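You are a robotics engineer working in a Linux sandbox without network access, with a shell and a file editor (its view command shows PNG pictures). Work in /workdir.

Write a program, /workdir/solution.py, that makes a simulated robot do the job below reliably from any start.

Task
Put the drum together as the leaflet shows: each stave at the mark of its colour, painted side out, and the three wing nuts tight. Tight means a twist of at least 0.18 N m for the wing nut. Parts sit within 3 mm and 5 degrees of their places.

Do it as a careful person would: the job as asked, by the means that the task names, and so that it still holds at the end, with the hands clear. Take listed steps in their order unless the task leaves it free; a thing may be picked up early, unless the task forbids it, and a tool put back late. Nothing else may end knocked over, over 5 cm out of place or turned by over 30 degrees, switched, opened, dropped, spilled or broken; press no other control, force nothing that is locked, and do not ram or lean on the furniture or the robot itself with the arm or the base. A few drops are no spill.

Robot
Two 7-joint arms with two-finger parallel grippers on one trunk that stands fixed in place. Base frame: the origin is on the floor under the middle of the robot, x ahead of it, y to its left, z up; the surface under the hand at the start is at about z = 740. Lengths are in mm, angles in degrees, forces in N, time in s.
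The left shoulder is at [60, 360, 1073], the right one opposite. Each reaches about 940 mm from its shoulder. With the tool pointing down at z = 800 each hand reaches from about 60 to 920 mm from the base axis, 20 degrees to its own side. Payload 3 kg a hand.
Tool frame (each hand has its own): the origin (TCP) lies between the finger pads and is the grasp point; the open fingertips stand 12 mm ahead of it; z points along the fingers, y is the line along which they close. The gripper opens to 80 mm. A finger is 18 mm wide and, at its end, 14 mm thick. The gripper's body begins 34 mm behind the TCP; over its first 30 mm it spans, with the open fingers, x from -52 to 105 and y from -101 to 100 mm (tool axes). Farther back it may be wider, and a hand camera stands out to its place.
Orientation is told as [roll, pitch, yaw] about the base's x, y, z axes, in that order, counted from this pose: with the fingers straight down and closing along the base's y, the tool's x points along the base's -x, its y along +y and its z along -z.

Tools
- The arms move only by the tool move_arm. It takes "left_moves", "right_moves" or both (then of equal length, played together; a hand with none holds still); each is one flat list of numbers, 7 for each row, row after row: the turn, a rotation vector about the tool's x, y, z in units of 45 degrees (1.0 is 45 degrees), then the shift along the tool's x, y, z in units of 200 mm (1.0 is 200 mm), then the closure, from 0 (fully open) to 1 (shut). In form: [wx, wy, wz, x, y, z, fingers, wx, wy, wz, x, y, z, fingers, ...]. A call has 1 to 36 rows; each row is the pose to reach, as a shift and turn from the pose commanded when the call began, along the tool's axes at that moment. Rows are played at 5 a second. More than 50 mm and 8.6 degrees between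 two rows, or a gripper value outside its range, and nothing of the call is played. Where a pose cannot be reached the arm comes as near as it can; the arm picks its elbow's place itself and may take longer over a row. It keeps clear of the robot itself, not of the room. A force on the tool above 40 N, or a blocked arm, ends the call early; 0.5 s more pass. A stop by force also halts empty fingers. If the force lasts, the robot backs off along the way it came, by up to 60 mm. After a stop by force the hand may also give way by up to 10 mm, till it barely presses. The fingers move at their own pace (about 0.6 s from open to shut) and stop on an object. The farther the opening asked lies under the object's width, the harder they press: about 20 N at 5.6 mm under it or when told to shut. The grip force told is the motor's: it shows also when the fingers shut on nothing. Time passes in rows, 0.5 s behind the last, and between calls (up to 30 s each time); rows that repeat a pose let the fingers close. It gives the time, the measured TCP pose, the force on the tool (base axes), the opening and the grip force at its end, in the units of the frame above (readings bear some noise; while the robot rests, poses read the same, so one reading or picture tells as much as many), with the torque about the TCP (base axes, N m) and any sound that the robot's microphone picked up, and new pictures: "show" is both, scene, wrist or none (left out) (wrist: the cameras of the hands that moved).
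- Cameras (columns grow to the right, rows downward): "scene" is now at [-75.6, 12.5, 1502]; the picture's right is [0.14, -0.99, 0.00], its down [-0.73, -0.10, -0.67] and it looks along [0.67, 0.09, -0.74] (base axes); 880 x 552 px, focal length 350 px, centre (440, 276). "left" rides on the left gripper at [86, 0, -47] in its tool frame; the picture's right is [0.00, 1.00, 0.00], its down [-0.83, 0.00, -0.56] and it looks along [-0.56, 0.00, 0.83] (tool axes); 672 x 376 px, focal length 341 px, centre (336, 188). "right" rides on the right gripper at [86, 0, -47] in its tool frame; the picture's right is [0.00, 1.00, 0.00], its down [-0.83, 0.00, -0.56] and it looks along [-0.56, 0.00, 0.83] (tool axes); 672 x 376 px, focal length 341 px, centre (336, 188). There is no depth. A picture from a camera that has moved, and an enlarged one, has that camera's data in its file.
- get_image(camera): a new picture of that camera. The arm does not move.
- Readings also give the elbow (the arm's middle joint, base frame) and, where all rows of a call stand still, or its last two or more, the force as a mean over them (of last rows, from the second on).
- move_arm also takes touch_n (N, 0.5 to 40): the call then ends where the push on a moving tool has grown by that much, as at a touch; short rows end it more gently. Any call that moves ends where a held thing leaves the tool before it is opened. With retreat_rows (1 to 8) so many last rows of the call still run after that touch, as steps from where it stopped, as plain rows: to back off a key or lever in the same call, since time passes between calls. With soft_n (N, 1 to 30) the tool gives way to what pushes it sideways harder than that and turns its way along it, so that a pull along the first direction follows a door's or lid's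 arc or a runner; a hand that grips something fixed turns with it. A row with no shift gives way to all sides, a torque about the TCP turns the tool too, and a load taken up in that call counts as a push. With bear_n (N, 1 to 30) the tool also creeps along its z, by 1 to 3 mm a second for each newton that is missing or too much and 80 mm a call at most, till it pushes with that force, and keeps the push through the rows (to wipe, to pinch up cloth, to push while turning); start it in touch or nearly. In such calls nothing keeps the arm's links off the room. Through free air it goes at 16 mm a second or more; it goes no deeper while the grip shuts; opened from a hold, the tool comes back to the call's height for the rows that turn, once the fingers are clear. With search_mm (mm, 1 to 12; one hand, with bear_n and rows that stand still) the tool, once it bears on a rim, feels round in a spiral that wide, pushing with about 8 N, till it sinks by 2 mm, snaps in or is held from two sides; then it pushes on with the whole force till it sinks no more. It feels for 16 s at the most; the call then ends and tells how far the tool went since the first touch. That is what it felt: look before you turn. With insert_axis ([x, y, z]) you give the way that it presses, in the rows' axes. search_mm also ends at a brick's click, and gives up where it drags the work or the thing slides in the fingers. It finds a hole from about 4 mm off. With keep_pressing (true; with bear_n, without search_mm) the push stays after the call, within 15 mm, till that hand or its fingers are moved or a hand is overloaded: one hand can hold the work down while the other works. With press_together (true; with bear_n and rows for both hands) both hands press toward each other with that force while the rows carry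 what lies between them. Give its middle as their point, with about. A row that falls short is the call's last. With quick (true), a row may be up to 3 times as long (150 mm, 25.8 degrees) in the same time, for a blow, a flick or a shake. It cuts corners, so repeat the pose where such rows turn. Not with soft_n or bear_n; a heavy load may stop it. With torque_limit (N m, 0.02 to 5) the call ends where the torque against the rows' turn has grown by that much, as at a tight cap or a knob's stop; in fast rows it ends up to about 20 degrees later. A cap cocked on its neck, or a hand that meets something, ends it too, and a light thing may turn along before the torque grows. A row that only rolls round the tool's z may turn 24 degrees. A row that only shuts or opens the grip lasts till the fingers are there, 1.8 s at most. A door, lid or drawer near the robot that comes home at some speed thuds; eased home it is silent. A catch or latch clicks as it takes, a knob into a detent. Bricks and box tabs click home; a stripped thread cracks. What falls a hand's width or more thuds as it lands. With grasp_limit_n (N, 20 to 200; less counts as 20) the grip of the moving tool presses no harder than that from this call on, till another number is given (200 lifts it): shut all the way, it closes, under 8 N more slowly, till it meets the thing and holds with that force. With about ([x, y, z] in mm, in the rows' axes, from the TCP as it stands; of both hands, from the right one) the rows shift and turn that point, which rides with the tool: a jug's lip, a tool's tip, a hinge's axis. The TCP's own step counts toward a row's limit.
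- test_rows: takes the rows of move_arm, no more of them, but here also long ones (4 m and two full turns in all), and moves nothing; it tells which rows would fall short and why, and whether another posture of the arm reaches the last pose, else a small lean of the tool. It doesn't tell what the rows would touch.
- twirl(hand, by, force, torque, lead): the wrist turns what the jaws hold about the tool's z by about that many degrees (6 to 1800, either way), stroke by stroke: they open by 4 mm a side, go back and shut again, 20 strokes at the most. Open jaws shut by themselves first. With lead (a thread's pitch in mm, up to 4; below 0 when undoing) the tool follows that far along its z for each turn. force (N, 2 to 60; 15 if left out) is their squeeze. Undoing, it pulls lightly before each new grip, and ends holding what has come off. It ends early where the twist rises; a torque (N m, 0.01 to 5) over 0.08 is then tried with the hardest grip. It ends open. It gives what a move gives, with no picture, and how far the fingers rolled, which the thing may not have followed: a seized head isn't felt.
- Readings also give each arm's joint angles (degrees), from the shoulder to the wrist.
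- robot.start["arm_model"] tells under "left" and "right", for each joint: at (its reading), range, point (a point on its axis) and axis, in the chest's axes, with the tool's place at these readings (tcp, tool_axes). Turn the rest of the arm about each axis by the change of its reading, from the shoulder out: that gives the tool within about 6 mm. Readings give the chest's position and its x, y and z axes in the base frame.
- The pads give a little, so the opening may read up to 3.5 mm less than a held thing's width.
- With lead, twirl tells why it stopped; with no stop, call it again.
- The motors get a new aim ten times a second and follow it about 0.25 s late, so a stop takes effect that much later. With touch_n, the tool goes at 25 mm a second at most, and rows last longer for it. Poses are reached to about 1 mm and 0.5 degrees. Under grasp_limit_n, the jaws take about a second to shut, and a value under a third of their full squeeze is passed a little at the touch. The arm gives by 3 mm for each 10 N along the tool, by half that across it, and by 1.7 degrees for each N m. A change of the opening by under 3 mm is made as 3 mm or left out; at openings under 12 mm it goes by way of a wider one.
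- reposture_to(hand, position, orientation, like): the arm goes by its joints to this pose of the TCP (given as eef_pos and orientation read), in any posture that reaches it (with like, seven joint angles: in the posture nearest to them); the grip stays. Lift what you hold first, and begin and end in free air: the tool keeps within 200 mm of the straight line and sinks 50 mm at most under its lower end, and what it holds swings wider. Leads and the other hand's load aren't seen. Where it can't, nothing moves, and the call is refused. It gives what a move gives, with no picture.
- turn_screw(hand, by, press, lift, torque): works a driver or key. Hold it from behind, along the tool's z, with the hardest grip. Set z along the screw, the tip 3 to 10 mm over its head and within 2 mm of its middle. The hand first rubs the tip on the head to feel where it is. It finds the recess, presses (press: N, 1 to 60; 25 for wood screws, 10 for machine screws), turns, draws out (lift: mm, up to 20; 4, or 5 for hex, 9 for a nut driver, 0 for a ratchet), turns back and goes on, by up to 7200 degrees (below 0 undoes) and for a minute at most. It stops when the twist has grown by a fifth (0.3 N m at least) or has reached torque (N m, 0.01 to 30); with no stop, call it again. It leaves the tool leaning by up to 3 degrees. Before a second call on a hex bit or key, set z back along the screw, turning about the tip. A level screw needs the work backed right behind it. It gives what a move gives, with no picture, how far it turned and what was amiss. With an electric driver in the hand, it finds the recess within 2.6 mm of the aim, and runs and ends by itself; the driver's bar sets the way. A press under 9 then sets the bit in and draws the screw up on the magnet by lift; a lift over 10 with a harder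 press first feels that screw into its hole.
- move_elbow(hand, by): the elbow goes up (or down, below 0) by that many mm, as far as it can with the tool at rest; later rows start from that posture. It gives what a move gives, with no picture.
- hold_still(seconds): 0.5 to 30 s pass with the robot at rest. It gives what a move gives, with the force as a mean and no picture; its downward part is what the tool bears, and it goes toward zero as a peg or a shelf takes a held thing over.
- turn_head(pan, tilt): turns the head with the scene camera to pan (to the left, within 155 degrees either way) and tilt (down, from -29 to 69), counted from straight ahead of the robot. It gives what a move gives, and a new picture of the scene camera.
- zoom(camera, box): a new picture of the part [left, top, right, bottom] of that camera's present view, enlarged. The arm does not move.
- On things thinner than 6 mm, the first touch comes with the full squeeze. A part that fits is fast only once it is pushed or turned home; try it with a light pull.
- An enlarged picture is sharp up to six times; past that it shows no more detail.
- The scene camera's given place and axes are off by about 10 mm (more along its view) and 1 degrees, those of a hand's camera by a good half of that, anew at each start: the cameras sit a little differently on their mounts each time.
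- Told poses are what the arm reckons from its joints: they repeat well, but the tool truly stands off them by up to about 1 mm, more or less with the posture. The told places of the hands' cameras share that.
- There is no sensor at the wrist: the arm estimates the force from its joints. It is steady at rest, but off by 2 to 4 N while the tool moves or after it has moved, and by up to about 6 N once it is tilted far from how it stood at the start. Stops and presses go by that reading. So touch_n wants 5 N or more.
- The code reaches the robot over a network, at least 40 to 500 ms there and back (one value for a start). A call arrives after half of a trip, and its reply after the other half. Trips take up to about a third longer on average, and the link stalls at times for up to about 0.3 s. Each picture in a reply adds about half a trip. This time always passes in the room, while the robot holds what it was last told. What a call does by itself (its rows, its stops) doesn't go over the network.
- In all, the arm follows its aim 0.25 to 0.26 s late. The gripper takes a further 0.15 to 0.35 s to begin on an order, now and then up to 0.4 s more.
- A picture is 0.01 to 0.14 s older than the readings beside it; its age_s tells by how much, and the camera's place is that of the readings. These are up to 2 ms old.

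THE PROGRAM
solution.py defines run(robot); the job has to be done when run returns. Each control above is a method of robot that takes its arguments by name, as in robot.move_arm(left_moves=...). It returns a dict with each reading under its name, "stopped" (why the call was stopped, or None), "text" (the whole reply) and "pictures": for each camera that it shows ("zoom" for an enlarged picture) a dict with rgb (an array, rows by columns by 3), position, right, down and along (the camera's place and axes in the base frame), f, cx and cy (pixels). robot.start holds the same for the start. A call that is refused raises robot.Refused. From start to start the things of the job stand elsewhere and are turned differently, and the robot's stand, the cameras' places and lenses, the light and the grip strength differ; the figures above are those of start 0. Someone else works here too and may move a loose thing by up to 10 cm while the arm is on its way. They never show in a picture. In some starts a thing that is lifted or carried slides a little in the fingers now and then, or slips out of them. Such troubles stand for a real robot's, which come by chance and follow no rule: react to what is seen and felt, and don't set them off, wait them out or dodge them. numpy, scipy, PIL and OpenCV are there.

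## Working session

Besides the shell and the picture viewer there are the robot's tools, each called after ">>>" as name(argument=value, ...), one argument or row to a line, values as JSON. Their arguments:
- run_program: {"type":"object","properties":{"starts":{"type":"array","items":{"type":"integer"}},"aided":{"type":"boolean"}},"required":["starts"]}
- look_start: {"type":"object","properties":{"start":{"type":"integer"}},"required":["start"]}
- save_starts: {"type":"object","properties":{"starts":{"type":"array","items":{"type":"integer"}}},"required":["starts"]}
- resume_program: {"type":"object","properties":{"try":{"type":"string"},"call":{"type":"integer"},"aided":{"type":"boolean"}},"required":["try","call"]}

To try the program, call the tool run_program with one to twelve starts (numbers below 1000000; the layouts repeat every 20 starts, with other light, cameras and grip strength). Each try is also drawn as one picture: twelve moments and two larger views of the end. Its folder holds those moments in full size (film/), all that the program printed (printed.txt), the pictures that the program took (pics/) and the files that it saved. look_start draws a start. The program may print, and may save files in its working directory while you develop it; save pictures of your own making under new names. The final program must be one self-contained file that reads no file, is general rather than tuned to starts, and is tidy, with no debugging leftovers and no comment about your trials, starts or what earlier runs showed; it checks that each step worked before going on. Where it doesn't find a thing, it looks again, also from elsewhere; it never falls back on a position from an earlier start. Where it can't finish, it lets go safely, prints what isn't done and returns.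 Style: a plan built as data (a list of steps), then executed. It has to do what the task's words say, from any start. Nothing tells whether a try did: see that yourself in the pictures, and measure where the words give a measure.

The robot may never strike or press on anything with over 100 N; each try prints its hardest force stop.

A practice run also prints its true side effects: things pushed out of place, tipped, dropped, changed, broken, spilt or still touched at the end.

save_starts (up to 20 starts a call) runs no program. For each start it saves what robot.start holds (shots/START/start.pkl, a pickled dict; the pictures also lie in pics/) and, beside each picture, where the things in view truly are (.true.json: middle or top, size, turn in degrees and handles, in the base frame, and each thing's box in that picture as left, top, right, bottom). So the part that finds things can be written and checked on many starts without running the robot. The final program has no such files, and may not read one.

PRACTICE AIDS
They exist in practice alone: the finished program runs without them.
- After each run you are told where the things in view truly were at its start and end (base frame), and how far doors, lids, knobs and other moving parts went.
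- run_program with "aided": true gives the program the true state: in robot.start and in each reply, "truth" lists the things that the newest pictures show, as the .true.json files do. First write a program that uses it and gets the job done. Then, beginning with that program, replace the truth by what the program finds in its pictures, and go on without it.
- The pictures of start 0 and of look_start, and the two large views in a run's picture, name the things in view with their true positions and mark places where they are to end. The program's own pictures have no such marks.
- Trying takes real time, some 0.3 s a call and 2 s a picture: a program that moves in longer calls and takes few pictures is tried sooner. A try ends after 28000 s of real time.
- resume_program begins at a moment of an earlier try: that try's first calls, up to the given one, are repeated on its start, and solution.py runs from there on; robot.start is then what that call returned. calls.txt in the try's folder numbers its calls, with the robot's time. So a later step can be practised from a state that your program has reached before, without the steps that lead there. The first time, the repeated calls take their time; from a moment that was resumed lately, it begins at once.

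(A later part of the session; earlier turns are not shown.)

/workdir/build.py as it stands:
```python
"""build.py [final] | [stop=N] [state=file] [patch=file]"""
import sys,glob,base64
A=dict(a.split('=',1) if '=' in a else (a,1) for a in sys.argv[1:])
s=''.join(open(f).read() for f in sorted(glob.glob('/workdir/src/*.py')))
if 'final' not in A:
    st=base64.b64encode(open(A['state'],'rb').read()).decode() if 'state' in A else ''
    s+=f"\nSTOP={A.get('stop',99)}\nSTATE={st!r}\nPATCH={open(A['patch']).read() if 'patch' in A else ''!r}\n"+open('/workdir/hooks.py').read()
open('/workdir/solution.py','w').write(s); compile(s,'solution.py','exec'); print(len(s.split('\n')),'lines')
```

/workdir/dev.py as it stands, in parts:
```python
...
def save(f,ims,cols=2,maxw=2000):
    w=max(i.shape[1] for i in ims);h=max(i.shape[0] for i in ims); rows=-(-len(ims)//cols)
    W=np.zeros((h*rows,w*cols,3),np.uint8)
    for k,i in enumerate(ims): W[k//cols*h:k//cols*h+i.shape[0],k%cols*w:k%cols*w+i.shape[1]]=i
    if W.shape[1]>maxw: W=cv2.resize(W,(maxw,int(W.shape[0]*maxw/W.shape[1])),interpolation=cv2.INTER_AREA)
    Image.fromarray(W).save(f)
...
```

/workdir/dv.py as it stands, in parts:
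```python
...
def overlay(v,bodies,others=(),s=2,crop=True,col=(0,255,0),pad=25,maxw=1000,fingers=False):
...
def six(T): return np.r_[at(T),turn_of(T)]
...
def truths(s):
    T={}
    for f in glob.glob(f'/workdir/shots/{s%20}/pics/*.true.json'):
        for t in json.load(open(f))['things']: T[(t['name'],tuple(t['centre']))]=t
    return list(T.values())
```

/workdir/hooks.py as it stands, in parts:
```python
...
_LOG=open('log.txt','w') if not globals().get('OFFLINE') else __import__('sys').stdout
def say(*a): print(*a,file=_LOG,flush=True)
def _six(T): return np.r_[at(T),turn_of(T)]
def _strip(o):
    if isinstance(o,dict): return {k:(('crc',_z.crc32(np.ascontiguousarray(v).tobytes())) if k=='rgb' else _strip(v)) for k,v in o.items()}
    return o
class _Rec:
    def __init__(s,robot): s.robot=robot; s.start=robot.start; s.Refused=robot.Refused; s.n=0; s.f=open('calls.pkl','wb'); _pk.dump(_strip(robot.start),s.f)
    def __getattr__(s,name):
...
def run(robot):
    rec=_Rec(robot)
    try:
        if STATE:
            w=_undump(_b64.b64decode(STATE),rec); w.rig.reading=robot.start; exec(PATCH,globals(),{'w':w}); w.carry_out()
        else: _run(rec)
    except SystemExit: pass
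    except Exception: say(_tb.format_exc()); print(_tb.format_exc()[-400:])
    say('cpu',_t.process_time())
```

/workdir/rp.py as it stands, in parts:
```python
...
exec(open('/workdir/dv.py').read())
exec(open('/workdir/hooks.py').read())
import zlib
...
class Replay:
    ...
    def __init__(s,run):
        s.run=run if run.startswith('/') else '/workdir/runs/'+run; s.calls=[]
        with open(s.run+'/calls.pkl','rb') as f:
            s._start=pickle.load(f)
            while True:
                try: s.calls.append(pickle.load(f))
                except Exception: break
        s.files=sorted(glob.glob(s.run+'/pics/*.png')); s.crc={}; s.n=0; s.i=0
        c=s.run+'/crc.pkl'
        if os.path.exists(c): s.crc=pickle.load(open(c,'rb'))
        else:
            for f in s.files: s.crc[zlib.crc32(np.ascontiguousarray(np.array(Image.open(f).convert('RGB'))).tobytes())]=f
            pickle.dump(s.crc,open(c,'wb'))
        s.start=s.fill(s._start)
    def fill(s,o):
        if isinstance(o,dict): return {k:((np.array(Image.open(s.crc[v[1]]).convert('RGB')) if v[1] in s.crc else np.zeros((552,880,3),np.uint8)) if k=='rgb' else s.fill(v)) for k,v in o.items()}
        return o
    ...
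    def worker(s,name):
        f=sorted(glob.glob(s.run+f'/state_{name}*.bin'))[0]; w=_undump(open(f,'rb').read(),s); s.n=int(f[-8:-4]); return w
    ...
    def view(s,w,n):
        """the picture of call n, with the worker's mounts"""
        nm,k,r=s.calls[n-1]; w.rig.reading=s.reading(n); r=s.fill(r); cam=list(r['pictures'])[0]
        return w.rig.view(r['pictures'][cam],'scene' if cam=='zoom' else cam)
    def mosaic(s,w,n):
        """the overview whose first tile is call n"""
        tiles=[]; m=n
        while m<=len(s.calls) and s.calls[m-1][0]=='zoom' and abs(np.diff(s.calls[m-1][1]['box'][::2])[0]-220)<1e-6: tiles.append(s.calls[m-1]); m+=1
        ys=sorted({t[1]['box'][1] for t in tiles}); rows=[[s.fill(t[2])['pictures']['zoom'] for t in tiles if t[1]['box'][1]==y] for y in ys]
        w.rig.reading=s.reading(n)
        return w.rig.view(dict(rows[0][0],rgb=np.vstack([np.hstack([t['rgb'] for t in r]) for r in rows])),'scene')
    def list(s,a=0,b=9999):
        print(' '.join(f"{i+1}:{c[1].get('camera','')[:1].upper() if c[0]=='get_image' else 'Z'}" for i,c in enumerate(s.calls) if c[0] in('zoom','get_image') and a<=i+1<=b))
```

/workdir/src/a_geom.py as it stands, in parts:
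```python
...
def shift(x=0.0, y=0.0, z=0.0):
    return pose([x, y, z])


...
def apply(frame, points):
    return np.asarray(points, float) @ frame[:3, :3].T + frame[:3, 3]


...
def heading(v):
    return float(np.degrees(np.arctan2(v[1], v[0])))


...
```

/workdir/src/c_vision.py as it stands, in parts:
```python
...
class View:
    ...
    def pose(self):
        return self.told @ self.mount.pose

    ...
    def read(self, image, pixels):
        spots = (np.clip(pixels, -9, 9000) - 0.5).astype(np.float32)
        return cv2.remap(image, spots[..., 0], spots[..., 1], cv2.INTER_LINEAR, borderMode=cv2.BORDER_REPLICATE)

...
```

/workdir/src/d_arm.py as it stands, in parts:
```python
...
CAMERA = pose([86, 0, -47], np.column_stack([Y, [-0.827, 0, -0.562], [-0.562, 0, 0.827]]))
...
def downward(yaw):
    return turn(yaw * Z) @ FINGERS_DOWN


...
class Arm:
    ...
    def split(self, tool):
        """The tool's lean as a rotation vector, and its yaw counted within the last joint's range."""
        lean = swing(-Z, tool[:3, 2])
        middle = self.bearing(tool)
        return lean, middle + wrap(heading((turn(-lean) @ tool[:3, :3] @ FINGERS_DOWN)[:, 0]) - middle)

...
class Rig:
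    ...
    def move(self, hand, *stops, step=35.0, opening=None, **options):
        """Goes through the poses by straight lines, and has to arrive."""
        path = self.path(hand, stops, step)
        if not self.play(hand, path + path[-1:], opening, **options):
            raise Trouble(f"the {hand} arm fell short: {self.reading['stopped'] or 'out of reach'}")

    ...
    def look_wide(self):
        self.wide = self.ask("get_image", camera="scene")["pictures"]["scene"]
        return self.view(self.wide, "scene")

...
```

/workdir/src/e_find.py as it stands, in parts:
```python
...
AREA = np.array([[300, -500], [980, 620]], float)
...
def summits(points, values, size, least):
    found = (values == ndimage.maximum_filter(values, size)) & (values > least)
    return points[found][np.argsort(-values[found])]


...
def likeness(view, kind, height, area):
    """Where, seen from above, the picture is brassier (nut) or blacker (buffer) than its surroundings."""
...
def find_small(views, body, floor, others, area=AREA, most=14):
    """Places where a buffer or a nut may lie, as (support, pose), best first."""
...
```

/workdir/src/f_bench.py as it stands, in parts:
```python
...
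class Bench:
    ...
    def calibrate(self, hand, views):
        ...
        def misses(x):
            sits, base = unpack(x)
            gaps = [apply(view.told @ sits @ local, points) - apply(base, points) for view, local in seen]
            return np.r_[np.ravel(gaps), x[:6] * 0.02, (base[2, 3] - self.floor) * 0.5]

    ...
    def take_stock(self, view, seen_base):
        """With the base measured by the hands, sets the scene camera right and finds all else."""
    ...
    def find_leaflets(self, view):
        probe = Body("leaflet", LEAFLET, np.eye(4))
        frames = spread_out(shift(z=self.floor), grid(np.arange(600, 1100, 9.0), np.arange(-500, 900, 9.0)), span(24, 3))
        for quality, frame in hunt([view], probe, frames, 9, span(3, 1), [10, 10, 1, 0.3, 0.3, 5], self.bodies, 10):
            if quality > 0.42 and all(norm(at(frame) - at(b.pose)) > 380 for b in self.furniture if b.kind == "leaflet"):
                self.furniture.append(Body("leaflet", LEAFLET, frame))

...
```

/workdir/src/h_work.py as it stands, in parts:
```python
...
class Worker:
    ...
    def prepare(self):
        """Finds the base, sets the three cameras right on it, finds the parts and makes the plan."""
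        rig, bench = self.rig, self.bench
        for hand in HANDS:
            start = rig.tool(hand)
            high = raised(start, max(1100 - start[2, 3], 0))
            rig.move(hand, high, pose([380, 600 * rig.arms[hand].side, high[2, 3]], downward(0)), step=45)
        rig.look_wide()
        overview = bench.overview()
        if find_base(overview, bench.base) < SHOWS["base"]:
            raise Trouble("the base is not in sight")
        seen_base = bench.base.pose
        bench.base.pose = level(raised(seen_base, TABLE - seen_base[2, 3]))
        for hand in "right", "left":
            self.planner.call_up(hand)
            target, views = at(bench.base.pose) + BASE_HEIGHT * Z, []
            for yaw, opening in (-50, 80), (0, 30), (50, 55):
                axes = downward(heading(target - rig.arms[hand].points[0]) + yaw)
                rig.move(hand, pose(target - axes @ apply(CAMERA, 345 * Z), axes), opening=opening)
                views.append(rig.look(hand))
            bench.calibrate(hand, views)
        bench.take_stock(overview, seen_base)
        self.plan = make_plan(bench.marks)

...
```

```bash
cd /workdir; python - <<'EOF'
import re
def sub(f,a,b,c=1):
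    s=open(f).read(); assert a in s,(f,a); open(f,'w').write(s.replace(a,b) if c==0 else s.replace(a,b,c))
sub('src/h_work.py','''            for yaw, opening in (-50, 80), (0, 30), (50, 55):
                axes = downward(heading(target - rig.arms[hand].points[0]) + yaw)
                rig.move(hand, pose(target - axes @ apply(CAMERA, 345 * Z), axes), opening=opening)''',
'''            for yaw, aside, opening in (-45, -90, 80), (-20, 110, 30), (45, 90, 55), (20, -110, 15):
                axes = downward(heading(target - rig.arms[hand].points[0]) + yaw)
                rig.move(hand, pose(target - axes @ apply(CAMERA, [aside, 0, 345]), axes), opening=opening)''')
sub('src/f_bench.py','''x[:6] * 0.02, (base[2, 3]''','''x[:3] / 12, x[3:6], (base[2, 3]''')
sub('hooks.py',"s.n=0; s.f=open('calls.pkl','wb'); _pk.dump(_strip(robot.start),s.f)","s.n=FIRST; s.f=open('calls.pkl','wb'); _pk.dump(dict(_strip(robot.start),first=FIRST),s.f)")
sub('hooks.py',"print(_tb.format_exc()[-400:])","print(_tb.format_exc()[-120:])")
sub('hooks.py',"def say(*a): print(*a,file=_LOG,flush=True)","np.set_printoptions(legacy='1.25')\ndef say(*a): print(*a,file=_LOG,flush=True)")
sub('build.py','''s+=f"\\nSTOP=''','''s+=f"\\nFIRST={int(A['state'][-8:-4]) if 'state' in A else 0}\\nSTOP=''')
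sub('rp.py',"        s.start=s.fill(s._start)","        s.start=s.fill(s._start); s.n=s._start.get('first',0); s.calls=[('none',{},s._start)]*s.n+s.calls")
EOF
cat > ed.py <<'EOF'
def sub(f,a,b,c=1):
    f=f if '.' in f else [x for x in __import__('glob').glob('/workdir/src/*.py') if x.split('/')[-1].startswith(f)][0]
    s=open(f).read(); assert a in s,(f,a); assert c==0 or s.count(a)==1,('many',a); open(f,'w').write(s.replace(a,b))
EOF
python build.py stop=0
```

```text
1596 lines
```

>>> run_program(
  starts=[1,4,7,12,14,15],
)

```text
start 1: the program ran to its end; ended at 46 s after 30 calls; force stops 0; side effects: none; picture: runs/022_start1/film.png
truly, at the start (base frame, mm): drum base middle [598.0, 55.0, 840.0], turned -90.0 degrees; red stave middle [635.0, 384.0, 814.0], turned -92.0 degrees; white stave middle [678.0, 305.0, 814.0], turned -92.0 degrees; blue stave middle [721.0, 225.0, 814.0], turned -92.0 degrees; red stave middle [675.0, 227.0, 814.0], turned -92.0 degrees; white stave middle [727.0, 381.0, 814.0], turned -92.0 degrees; blue stave middle [632.0, 306.0, 814.0], turned -92.0 degrees; red stave middle [724.0, 303.0, 814.0], turned -92.0 degrees; white stave middle [629.0, 228.0, 814.0], turned -92.0 degrees; blue stave middle [681.0, 383.0, 814.0], turned -92.0 degrees; bearing ring middle [477.0, -169.0, 750.0], turned 93.0 degrees; drum head middle [675.0, -150.0, 751.0], turned -90.0 degrees; tension hoop middle [483.0, 324.0, 748.0], turned -90.0 degrees; buffer middle [482.0, -291.0, 746.0], turned -161.0 degrees; buffer middle [401.0, -306.0, 746.0], turned -173.0 degrees; buffer middle [523.0, -333.0, 746.0], turned 19.0 degrees
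truly, at the end (base frame, mm): drum base middle [598.0, 55.0, 840.0], turned -90.0 degrees; red stave middle [635.0, 384.0, 814.0], turned -92.0 degrees; white stave middle [678.0, 305.0, 814.0], turned -92.0 degrees; blue stave middle [721.0, 225.0, 814.0], turned -92.0 degrees; red stave middle [675.0, 227.0, 814.0], turned -92.0 degrees; white stave middle [727.0, 381.0, 814.0], turned -92.0 degrees; blue stave middle [632.0, 306.0, 814.0], turned -92.0 degrees; red stave middle [724.0, 303.0, 814.0], turned -92.0 degrees; white stave middle [629.0, 228.0, 814.0], turned -92.0 degrees; blue stave middle [681.0, 383.0, 814.0], turned -92.0 degrees; bearing ring middle [477.0, -169.0, 750.0], turned 93.0 degrees; drum head middle [675.0, -150.0, 751.0], turned -90.0 degrees; tension hoop middle [483.0, 324.0, 748.0], turned -90.0 degrees; buffer middle [482.0, -291.0, 746.0], turned -161.0 degrees; buffer middle [401.0, -306.0, 746.0], turned -173.0 degrees; buffer middle [523.0, -333.0, 746.0], turned 19.0 degrees

start 4: the program ran to its end; ended at 49 s after 27 calls; force stops 0; side effects: none; picture: runs/022_start4/film.png
truly, at the start (base frame, mm): drum base middle [576.0, 108.0, 840.0], turned 4.0 degrees; red stave middle [658.0, 425.0, 814.0], turned -86.0 degrees; white stave middle [709.0, 350.0, 814.0], turned -86.0 degrees; blue stave middle [761.0, 276.0, 814.0], turned -86.0 degrees; red stave middle [715.0, 272.0, 814.0], turned -86.0 degrees; white stave middle [750.0, 431.0, 814.0], turned -86.0 degrees; blue stave middle [664.0, 347.0, 814.0], turned -86.0 degrees; red stave middle [755.0, 353.0, 814.0], turned -86.0 degrees; white stave middle [669.0, 269.0, 814.0], turned -86.0 degrees; blue stave middle [704.0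, 428.0, 814.0], turned -86.0 degrees; bearing ring middle [513.0, -131.0, 750.0], turned -82.0 degrees; drum head middle [709.0, -111.0, 751.0], turned -93.0 degrees; tension hoop middle [508.0, 364.0, 748.0], turned 5.0 degrees; buffer middle [483.0, -259.0, 746.0], turned -51.0 degrees; buffer middle [527.0, -274.0, 746.0], turned -11.0 degrees; buffer middle [597.0, -264.0, 746.0], turned 176.0 degrees
truly, at the end (base frame, mm): drum base middle [576.0, 108.0, 840.0], turned 4.0 degrees; red stave middle [658.0, 425.0, 814.0], turned -86.0 degrees; white stave middle [709.0, 350.0, 814.0], turned -86.0 degrees; blue stave middle [761.0, 276.0, 814.0], turned -86.0 degrees; red stave middle [715.0, 272.0, 814.0], turned -86.0 degrees; white stave middle [750.0, 431.0, 814.0], turned -86.0 degrees; blue stave middle [664.0, 347.0, 814.0], turned -86.0 degrees; red stave middle [755.0, 353.0, 814.0], turned -86.0 degrees; white stave middle [669.0, 269.0, 814.0], turned -86.0 degrees; blue stave middle [704.0, 428.0, 814.0], turned -86.0 degrees; bearing ring middle [513.0, -131.0, 750.0], turned -82.0 degrees; drum head middle [709.0, -111.0, 751.0], turned -93.0 degrees; tension hoop middle [508.0, 364.0, 748.0], turned 5.0 degrees; buffer middle [483.0, -259.0, 746.0], turned -51.0 degrees; buffer middle [527.0, -274.0, 746.0], turned -11.0 degrees; buffer middle [597.0, -264.0, 746.0], turned 176.0 degrees

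start 7: the program ran to its end; ended at 59 s after 27 calls; force stops 0; side effects: none; picture: runs/022_start7/film.png
truly, at the start (base frame, mm): drum base middle [634.0, 9.0, 840.0], turned -88.0 degrees; red stave middle [688.0, 351.0, 814.0], turned -84.0 degrees; white stave middle [742.0, 279.0, 814.0], turned -84.0 degrees; blue stave middle [797.0, 206.0, 814.0], turned -84.0 degrees; red stave middle [751.0, 201.0, 814.0], turned -84.0 degrees; white stave middle [779.0, 361.0, 814.0], turned -84.0 degrees; blue stave middle [696.0, 273.0, 814.0], turned -84.0 degrees; red stave middle [788.0, 284.0, 814.0], turned -84.0 degrees; white stave middle [705.0, 196.0, 814.0], turned -84.0 degrees; blue stave middle [733.0, 356.0, 814.0], turned -84.0 degrees; bearing ring middle [528.0, -200.0, 750.0], turned 174.0 degrees; drum head middle [723.0, -208.0, 751.0], turned -91.0 degrees; tension hoop middle [537.0, 289.0, 748.0], turned -93.0 degrees; buffer middle [702.0, -336.0, 746.0], turned 180.0 degrees; buffer middle [762.0, -326.0, 746.0], turned 159.0 degrees; buffer middle [455.0, -342.0, 746.0], turned -172.0 degrees
truly, at the end (base frame, mm): drum base middle [634.0, 9.0, 840.0], turned -88.0 degrees; red stave middle [688.0, 351.0, 814.0], turned -84.0 degrees; white stave middle [742.0, 279.0, 814.0], turned -84.0 degrees; blue stave middle [797.0, 206.0, 814.0], turned -84.0 degrees; red stave middle [751.0, 201.0, 814.0], turned -84.0 degrees; white stave middle [779.0, 361.0, 814.0], turned -84.0 degrees; blue stave middle [696.0, 273.0, 814.0], turned -84.0 degrees; red stave middle [788.0, 284.0, 814.0], turned -84.0 degrees; white stave middle [705.0, 196.0, 814.0], turned -84.0 degrees; blue stave middle [733.0,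 356.0, 814.0], turned -84.0 degrees; bearing ring middle [528.0, -200.0, 750.0], turned 174.0 degrees; drum head middle [723.0, -208.0, 751.0], turned -91.0 degrees; tension hoop middle [537.0, 289.0, 748.0], turned -93.0 degrees; buffer middle [702.0, -336.0, 746.0], turned 180.0 degrees; buffer middle [762.0, -326.0, 746.0], turned 159.0 degrees; buffer middle [455.0, -342.0, 746.0], turned -172.0 degrees

start 12: the program ran to its end; ended at 44 s after 25 calls; force stops 0; side effects: none; picture: runs/022_start12/film.png
truly, at the start (base frame, mm): drum base middle [594.0, 55.0, 840.0], turned -90.0 degrees; red stave middle [687.0, 381.0, 814.0], turned -88.0 degrees; white stave middle [736.0, 305.0, 814.0], turned -88.0 degrees; blue stave middle [785.0, 228.0, 814.0], turned -88.0 degrees; red stave middle [739.0, 227.0, 814.0], turned -88.0 degrees; white stave middle [779.0, 384.0, 814.0], turned -88.0 degrees; blue stave middle [690.0, 303.0, 814.0], turned -88.0 degrees; red stave middle [782.0, 306.0, 814.0], turned -88.0 degrees; white stave middle [693.0, 225.0, 814.0], turned -88.0 degrees; blue stave middle [733.0, 382.0, 814.0], turned -88.0 degrees; bearing ring middle [475.0, -160.0, 750.0], turned -90.0 degrees; drum head middle [675.0, -150.0, 751.0], turned -90.0 degrees; tension hoop middle [483.0, 300.0, 748.0], turned 91.0 degrees; buffer middle [514.0, -318.0, 746.0], turned 67.0 degrees; buffer middle [365.0, -231.0, 746.0], turned -102.0 degrees; buffer middle [633.0, -308.0, 746.0], turned -51.0 degrees
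truly, at the end (base frame, mm): drum base middle [594.0, 55.0, 840.0], turned -90.0 degrees; red stave middle [687.0, 381.0, 814.0], turned -88.0 degrees; white stave middle [736.0, 305.0, 814.0], turned -88.0 degrees; red stave middle [739.0, 227.0, 814.0], turned -88.0 degrees; white stave middle [779.0, 384.0, 814.0], turned -88.0 degrees; blue stave middle [690.0, 303.0, 814.0], turned -88.0 degrees; red stave middle [782.0, 306.0, 814.0], turned -88.0 degrees; white stave middle [693.0, 225.0, 814.0], turned -88.0 degrees; blue stave middle [733.0, 382.0, 814.0], turned -88.0 degrees; bearing ring middle [475.0, -160.0, 750.0], turned -90.0 degrees; drum head middle [675.0, -150.0, 751.0], turned -90.0 degrees; tension hoop middle [483.0, 300.0, 748.0], turned 91.0 degrees; buffer middle [514.0, -318.0, 746.0], turned 67.0 degrees; buffer middle [365.0, -231.0, 746.0], turned -102.0 degrees; buffer middle [633.0, -308.0, 746.0], turned -51.0 degrees; wing nut middle [395.0, -295.0, 748.0], turned -155.0 degrees

start 14: the program ran to its end; ended at 45 s after 25 calls; force stops 0; side effects: none; picture: runs/022_start14/film.png
truly, at the start (base frame, mm): drum base middle [644.0, 5.0, 840.0], turned -90.0 degrees; red stave middle [667.0, 351.0, 814.0], turned -103.0 degrees; white stave middle [694.0, 265.0, 814.0], turned -103.0 degrees; blue stave middle [720.0, 178.0, 814.0], turned -103.0 degrees; red stave middle [676.0, 189.0, 814.0], turned -103.0 degrees; white stave middle [757.0, 330.0, 814.0], turned -103.0 degrees; blue stave middle [649.0, 275.0, 814.0], turned -103.0 degrees; red stave middle [738.0, 254.0, 814.0], turned -103.0 degrees; white stave middle [631.0, 200.0, 814.0], turned -103.0 degrees; blue stave middle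 [712.0, 341.0, 814.0], turned -103.0 degrees; bearing ring middle [534.0, -195.0, 750.0], turned -93.0 degrees; drum head middle [725.0, -200.0, 751.0], turned -90.0 degrees; tension hoop middle [544.0, 267.0, 748.0], turned -60.0 degrees; buffer middle [545.0, -354.0, 746.0], turned 163.0 degrees; buffer middle [454.0, 7.0, 746.0], turned 94.0 degrees; buffer middle [798.0, -351.0, 746.0], turned 3.0 degrees
truly, at the end (base frame, mm): drum base middle [644.0, 5.0, 840.0], turned -90.0 degrees; red stave middle [667.0, 351.0, 814.0], turned -103.0 degrees; white stave middle [694.0, 265.0, 814.0], turned -103.0 degrees; blue stave middle [720.0, 178.0, 814.0], turned -103.0 degrees; red stave middle [676.0, 189.0, 814.0], turned -103.0 degrees; white stave middle [757.0, 330.0, 814.0], turned -103.0 degrees; blue stave middle [649.0, 275.0, 814.0], turned -103.0 degrees; red stave middle [738.0, 254.0, 814.0], turned -103.0 degrees; white stave middle [631.0, 200.0, 814.0], turned -103.0 degrees; blue stave middle [712.0, 341.0, 814.0], turned -103.0 degrees; bearing ring middle [534.0, -195.0, 750.0], turned -93.0 degrees; drum head middle [725.0, -200.0, 751.0], turned -90.0 degrees; tension hoop middle [544.0, 267.0, 748.0], turned -60.0 degrees; buffer middle [545.0, -354.0, 746.0], turned 163.0 degrees; buffer middle [454.0, 7.0, 746.0], turned 94.0 degrees; buffer middle [798.0, -351.0, 746.0], turned 3.0 degrees

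start 15: the program ran to its end; ended at 56 s after 30 calls; force stops 0; side effects: none; picture: runs/022_start15/film.png
truly, at the start (base frame, mm): drum base middle [644.0, 105.0, 840.0], turned -90.0 degrees; red stave middle [664.0, 448.0, 814.0], turned -84.0 degrees; white stave middle [718.0, 376.0, 814.0], turned -84.0 degrees; blue stave middle [773.0, 303.0, 814.0], turned -84.0 degrees; red stave middle [727.0, 298.0, 814.0], turned -84.0 degrees; white stave middle [755.0, 458.0, 814.0], turned -84.0 degrees; blue stave middle [672.0, 371.0, 814.0], turned -84.0 degrees; red stave middle [764.0, 381.0, 814.0], turned -84.0 degrees; white stave middle [681.0, 293.0, 814.0], turned -84.0 degrees; blue stave middle [710.0, 453.0, 814.0], turned -84.0 degrees; bearing ring middle [534.0, -104.0, 750.0], turned -89.0 degrees; drum head middle [722.0, -104.0, 751.0], turned -86.0 degrees; tension hoop middle [540.0, 362.0, 748.0], turned -59.0 degrees; buffer middle [532.0, -219.0, 746.0], turned 132.0 degrees; buffer middle [516.0, 65.0, 746.0], turned -76.0 degrees; buffer middle [422.0, -204.0, 746.0], turned 179.0 degrees
truly, at the end (base frame, mm): drum base middle [644.0, 105.0, 840.0], turned -90.0 degrees; red stave middle [664.0, 448.0, 814.0], turned -84.0 degrees; white stave middle [718.0, 376.0, 814.0], turned -84.0 degrees; blue stave middle [773.0, 303.0, 814.0], turned -84.0 degrees; red stave middle [727.0, 298.0, 814.0], turned -84.0 degrees; white stave middle [755.0, 458.0, 814.0], turned -84.0 degrees; blue stave middle [672.0, 371.0, 814.0], turned -84.0 degrees; red stave middle [764.0, 381.0, 814.0], turned -84.0 degrees; white stave middle [681.0, 293.0, 814.0], turned -84.0 degrees; blue stave middle [710.0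, 453.0, 814.0], turned -84.0 degrees; bearing ring middle [534.0, -104.0, 750.0], turned -89.0 degrees; drum head middle [722.0, -104.0, 751.0], turned -86.0 degrees; tension hoop middle [540.0, 362.0, 748.0], turned -59.0 degrees; buffer middle [532.0, -219.0, 746.0], turned 132.0 degrees; buffer middle [516.0, 65.0, 746.0], turned -76.0 degrees; buffer middle [422.0, -204.0, 746.0], turned 179.0 degrees
```

```bash
cd /workdir; for s in 1 4 7 12 14 15; do echo == $s; grep -v '^  #' runs/022_start$s/log.txt | grep -v find_miss| cut -c1-330 | sed "s/\['blue.*white'\]//"; done
```

```text
== 1
  calibrate right [-5.35 -0.21  2.29 -0.35 -0.21 -0.79] base [583.68  54.52 739.85   0.    -0.02  -0.35] [0.51, 0.65, 0.64, 0.65] [0.77, 0.63, 0.67, 0.48] (2.8s)
  calibrate left [-0.22 -2.76  7.22  0.26 -0.29 -0.35] base [584.88  54.7  740.12   0.01   0.01  -0.3 ] [0.63, 0.67, 0.55, 0.61] [0.25, 0.41, 0.77, 0.8] (2.6s)
  take_stock [  5.62   0.53 -23.47  -0.35   0.48  -0.38]  [('base', [585.0, 55.0, 740.0]), ('rack', [679.0, 304.0, 740.0]), ('leaflet', [805.0, -10.0, 739.0]), ('ring', [478.0, -169.0, 740.0]), ('hoop', [471.0, 323.0, 741.0]), ('head', [675.0, -150.0, 741.0]
== step 0 red stave call 30 t 40.9
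cpu 19.944242515
== 4
  calibrate right [-4.05 -0.13  1.05  0.23  0.54 -0.49] base [576.98  95.4  739.73  -0.01  -0.01  94.78] [0.58, 0.63, 0.64, 0.54] [0.74, 0.77, 0.61, 0.78] (4.1s)
  calibrate left [ 2.89 -3.36  2.53 -0.08 -0.39  0.37] base [577.67  95.52 740.35   0.05   0.02  94.53] [0.59, 0.6, 0.63, 0.55] [0.86, 0.82, 0.71, 0.62] (5.1s)
  take_stock [ 6.8   6.52 -7.93 -0.23  0.25 -0.75]  [('base', [578.0, 96.0, 740.0]), ('rack', [708.0, 351.0, 741.0]), ('leaflet', [835.0, 72.0, 740.0]), ('ring', [515.0, -130.0, 740.0]), ('hoop', [509.0, 352.0, 741.0]), ('head', [710.0, -110.0, 740.0]), ('bu
== step 0 red stave call 27 t 41.2
cpu 22.380812627
== 7
  calibrate right [-0.59 -5.82 10.68 -0.24  0.06 -0.48] base [620.65   8.61 739.78  -0.01   0.04   1.67] [0.63, 0.64, 0.64, 0.67] [0.77, 0.52, 0.74, 0.63] (3.0s)
  calibrate left [ 0.09  0.35 -4.48 -0.22  0.19 -0.8 ] base [620.45   8.08 739.16   0.01  -0.01   1.74] [0.59, 0.61, 0.59, 0.57] [0.85, 0.77, 0.31, 0.57] (3.6s)
  take_stock [ 5.91 -9.61 19.5  -0.31  0.19  0.02]  [('base', [620.0, 8.0, 739.0]), ('rack', [743.0, 278.0, 739.0]), ('leaflet', [871.0, -84.0, 738.0]), ('ring', [529.0, -200.0, 739.0]), ('hoop', [524.0, 289.0, 739.0]), ('head', [722.0, -208.0, 740.0]), ('bu
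== step 0 red stave call 27 t 51.6
cpu 19.723510012
== 12
  calibrate right [-3.34  7.2  -3.28 -0.28 -0.31  0.24] base [579.99  55.17 738.96   0.     0.01   0.  ] [0.56, 0.65, 0.6, 0.65] [0.51, 0.7, 0.47, 0.73] (2.8s)
  calibrate left [-0.26  2.47  4.19  0.13  0.06  0.22] base [579.66  55.15 739.88   0.02  -0.01   0.11] [0.54, 0.68, 0.59, 0.62] [0.73, 0.66, 0.53, 0.5] (2.7s)
  take_stock [-11.66  10.91  17.73   0.46   0.32  -1.09]  [('base', [580.0, 55.0, 740.0]), ('rack', [735.0, 304.0, 740.0]), ('leaflet', [792.0, -74.0, 740.0]), ('ring', [475.0, -160.0, 740.0]), ('hoop', [496.0, 300.0, 740.0]), ('head', [674.0, -150.0, 740.0]
== step 0 red stave call 25 t 38.9
cpu 18.565898254
== 14
  calibrate right [ 1.4  -0.04 14.7  -0.48 -0.41  0.29] base [630.22   5.4  739.38   0.01   0.01  -0.18] [0.61, 0.67, 0.61, 0.65] [0.74, 0.69, 0.81, 0.77] (3.0s)
  calibrate left [-0.49  0.68 -4.24  0.1   0.15 -0.06] base [630.48   4.8  739.33   0.01  -0.02   0.09] [0.63, 0.63, 0.61, 0.57] [0.71, 0.76, 0.47, 0.47] (2.7s)
  take_stock [11.79 -2.77  1.04 -0.21  1.25 -0.42]  [('base', [630.0, 5.0, 739.0]), ('rack', [698.0, 266.0, 737.0]), ('leaflet', [894.0, -58.0, 739.0]), ('ring', [535.0, -196.0, 739.0]), ('hoop', [533.0, 260.0, 740.0]), ('head', [725.0, -200.0, 739.0]), ('bu
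== step 0 red stave call 25 t 40.0
cpu 19.62717077
== 15
  calibrate right [-0.17  7.08 -3.45 -0.09  0.04 -0.5 ] base [630.18 105.75 739.55   0.01  -0.02   0.21] [0.62, 0.65, 0.59, 0.67] [0.48, 0.76, 0.78, 0.52] (2.6s)
  calibrate left [ 0.19 -3.    3.63  0.58  0.02  0.03] base [630.66 104.79 739.98  -0.     0.01   0.19] [0.64, 0.66, 0.62, 0.6] [0.79, 0.59, 0.85, 0.68] (2.9s)
  take_stock [-10.12   1.75  -9.98  -0.87  -1.25  -0.66]  [('base', [631.0, 105.0, 740.0]), ('rack', [718.0, 376.0, 740.0]), ('ring', [535.0, -104.0, 740.0]), ('hoop', [529.0, 354.0, 740.0]), ('head', [723.0, -104.0, 740.0]), ('buffer', [424.0, -205.0, 740.0
== step 0 red stave call 30 t 49.7
cpu 20.197829978
```

```bash
cd /workdir; cat > t4.py <<'EOF'
from rp import *
ims=[]
for s in 15,1:
    R=Replay(f'022_start{s}'); w=R.worker('00'); R.list()
    n=[i+1 for i,c in enumerate(R.calls) if c[0]=='get_image' and c[1]['camera']=='scene']
    for k in n:
        v=R.view(w,k); ims.append(overlay(v,w.bench.bodies,crop=False,maxw=900))
save('v/a.png',ims,2)
EOF
python t4.py
```

```text
3:S 4:Z 5:Z 6:Z 7:Z 8:Z 9:Z 10:Z 11:Z 12:Z 14:R 16:R 18:R 20:R 23:L 25:L 27:L 29:L 30:S
3:S 4:Z 5:Z 6:Z 7:Z 8:Z 9:Z 10:Z 11:Z 12:Z 14:R 16:R 18:R 20:R 23:L 25:L 27:L 29:L 30:S
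```

View /workdir/v/a.png

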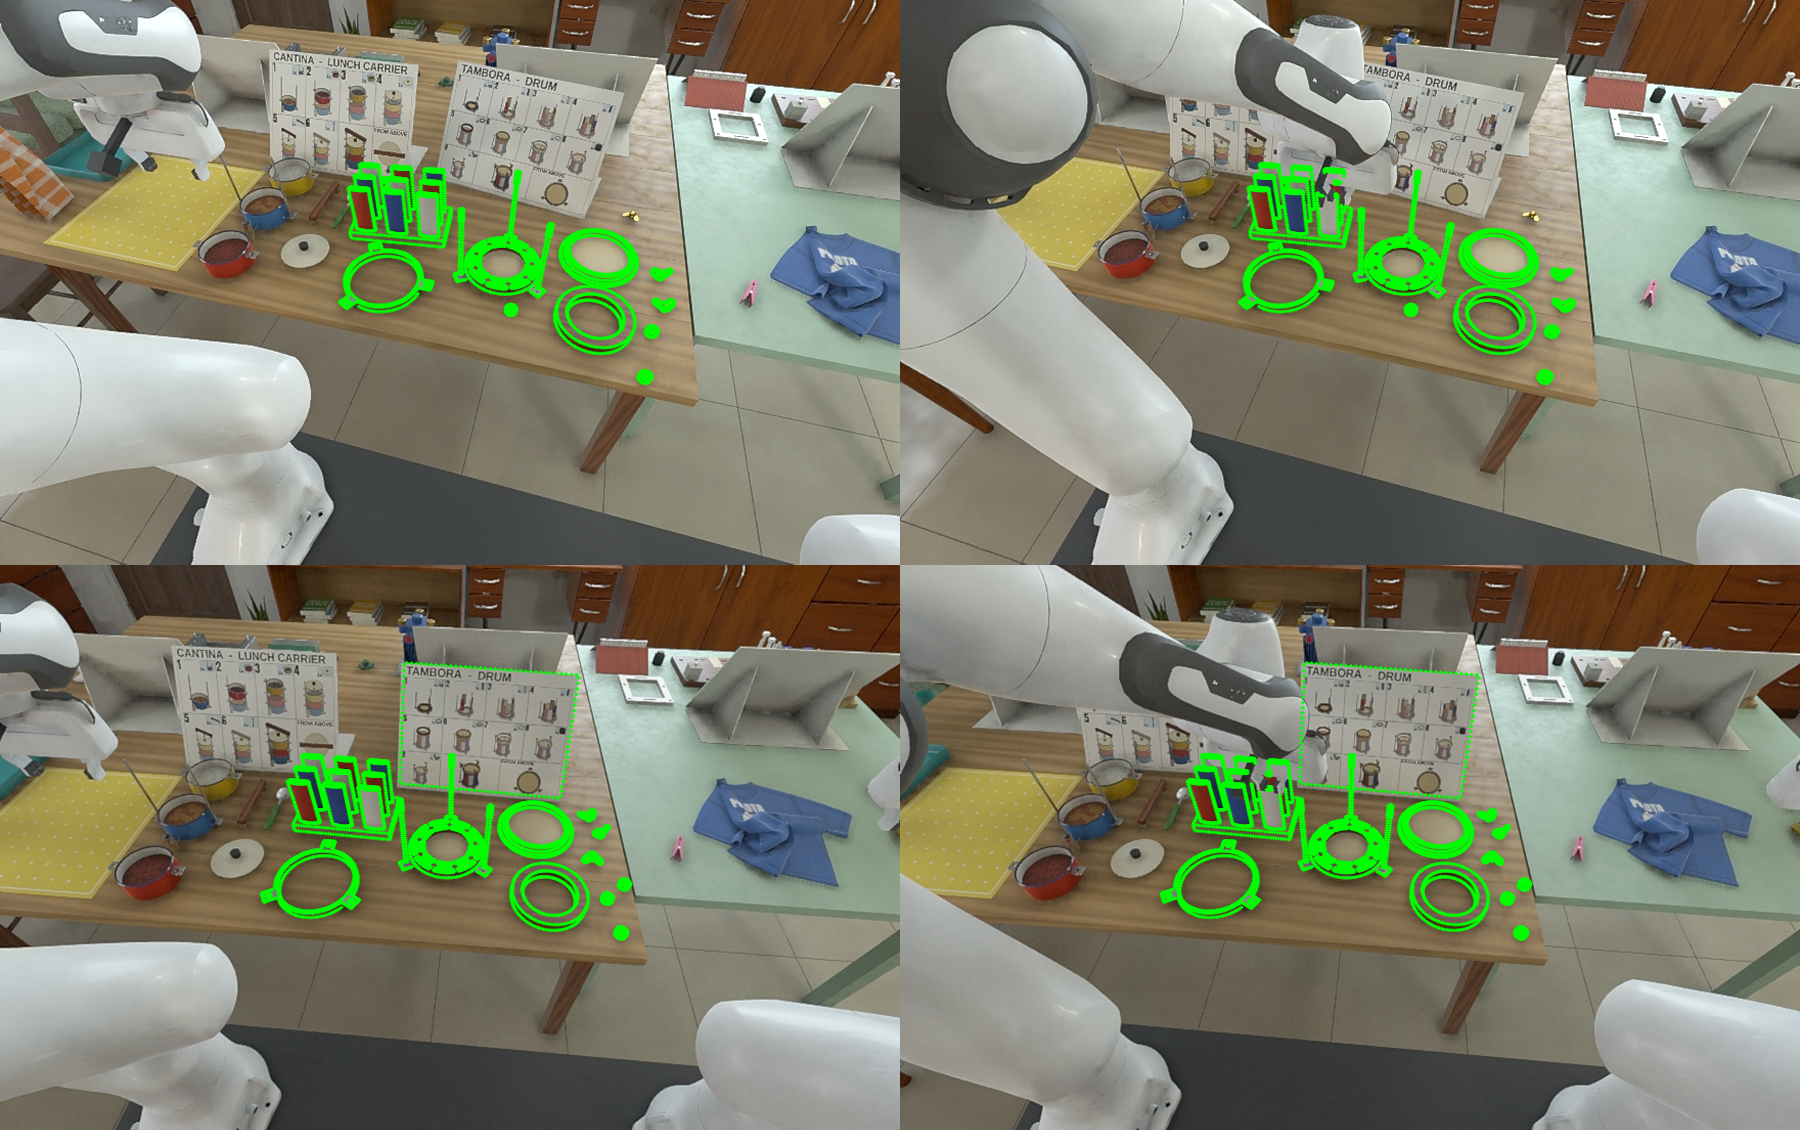

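```bash
cd /workdir; cat > t4.py <<'EOF'
from rp import *
ims=[]
for s in 15,:
    R=Replay(f'022_start{s}'); w=R.worker('00'); v=R.mosaic(w,4); b=w.bench
    nut=[p for p in b.parts if p.kind=='nut'][-1]
    f=find_small([v],nut,b.floor,b.bodies)
    for q,F in f: print(round(q,2),six(F))
    print([(t['name'],t['centre']) for t in truths(s) if 'nut' in t['name']])
    points, like = likeness(v,'nut',b.floor+8,AREA); print(summits(points,like,17,.2)[:30])
    nut.pose=shift(900,-180,740); nut.known=True
    ims.append(overlay(v,[nut],pad=150,maxw=900)); ims.append(cv2.resize(np.dstack([(like*255).astype(np.uint8)]*3)[::-1,::-1].copy(),None,fx=1,fy=1))
save('v/a.png',ims,2)
EOF
python t4.py
```

```text
0.67 [ 600.42 -248.8   748.31  -10.1    89.37    9.41]
0.64 [ 699.12 -240.55  739.88    0.39   -0.44   13.13]
0.58 [ 897.71 -181.55  748.5  -115.05   23.51  114.67]
0.48 [860.47 454.33 749.28 -92.46  35.77  71.65]
0.34 [870.52 564.19 748.36 -50.04  85.31  83.1 ]
0.31 [461.64 -83.54 748.55 -34.2   79.66  -5.02]
0.19 [ 389.28 -136.87  751.7  -132.93   28.33   95.95]
0.19 [ 385.16 -288.92  749.16  -28.94   92.29   60.89]
0.11 [582.98 -75.69 749.16  48.61  86.48 -73.87]
0.11 [387.26 134.27 748.72 -52.81  70.11  16.53]
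0.08 [ 391.6   -47.83  750.89  138.72    7.98 -108.71]
0.08 [378.37 -11.31 764.01  74.36 163.59   1.85]
0.08 [ 390.13  459.84  751.83  143.81    4.8  -101.21]
0.06 [389.03 486.88 749.39 108.22  10.79 -92.31]
[]
[[ 882.5   345.    747.98]
 [ 770.    370.5   747.98]
 [ 810.5   519.    747.98]
 [ 990.5   613.5   747.98]
 [ 713.    432.    747.98]
 [ 917.    447.    747.98]
 [ 890.   -178.5   747.98]
 [ 699.5  -238.5   747.98]
 [ 462.5   -73.5   747.98]
 [ 608.   -246.    747.98]
 [ 879.5   579.    747.98]
 [ 689.    114.    747.98]
 [ 851.    471.    747.98]
 [ 759.5   445.5   747.98]
 [ 801.5   466.5   747.98]
 [ 587.   -133.5   747.98]
 [ 389.   -124.5   747.98]
 [ 387.5   -13.5   747.98]
 [ 387.5   -48.    747.98]
 [ 387.5   147.    747.98]
 [ 591.5   -88.5   747.98]
 [ 389.   -273.    747.98]
 [ 386.    462.    747.98]
 [ 386.    489.    747.98]
 [ 384.5   523.5   747.98]
 [ 971.     16.5   747.98]
 [ 554.     69.    747.98]
 [ 972.5   361.5   747.98]
 [ 642.5    61.5   747.98]
 [ 611.    156.    747.98]]
```

View /workdir/v/a.png

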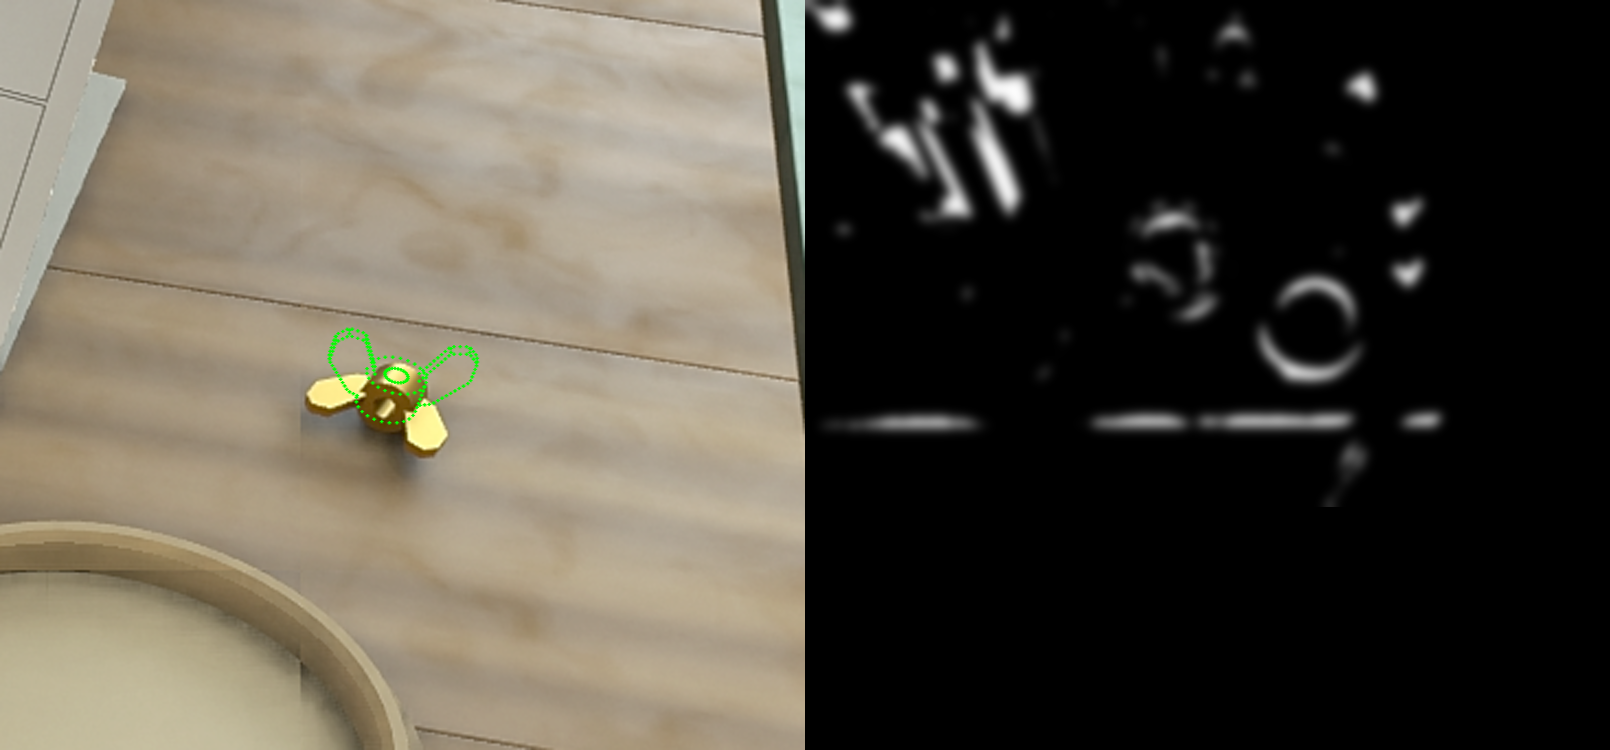

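```bash
cd /workdir; python - <<'EOF'
from ed import sub
sub('h_','''        rig.look_wide()
        overview = bench.overview()''','''        wide, overview = rig.look_wide(), bench.overview()''')
sub('h_','bench.take_stock(overview, seen_base)','bench.take_stock(wide, overview, seen_base)')
sub('f_','def take_stock(self, view, seen_base)','def take_stock(self, wide, view, seen_base)')
sub('f_','self.find_leaflets(self.rig.look_wide())','self.find_leaflets(wide)')
EOF
python build.py
```

```text
1595 lines
```

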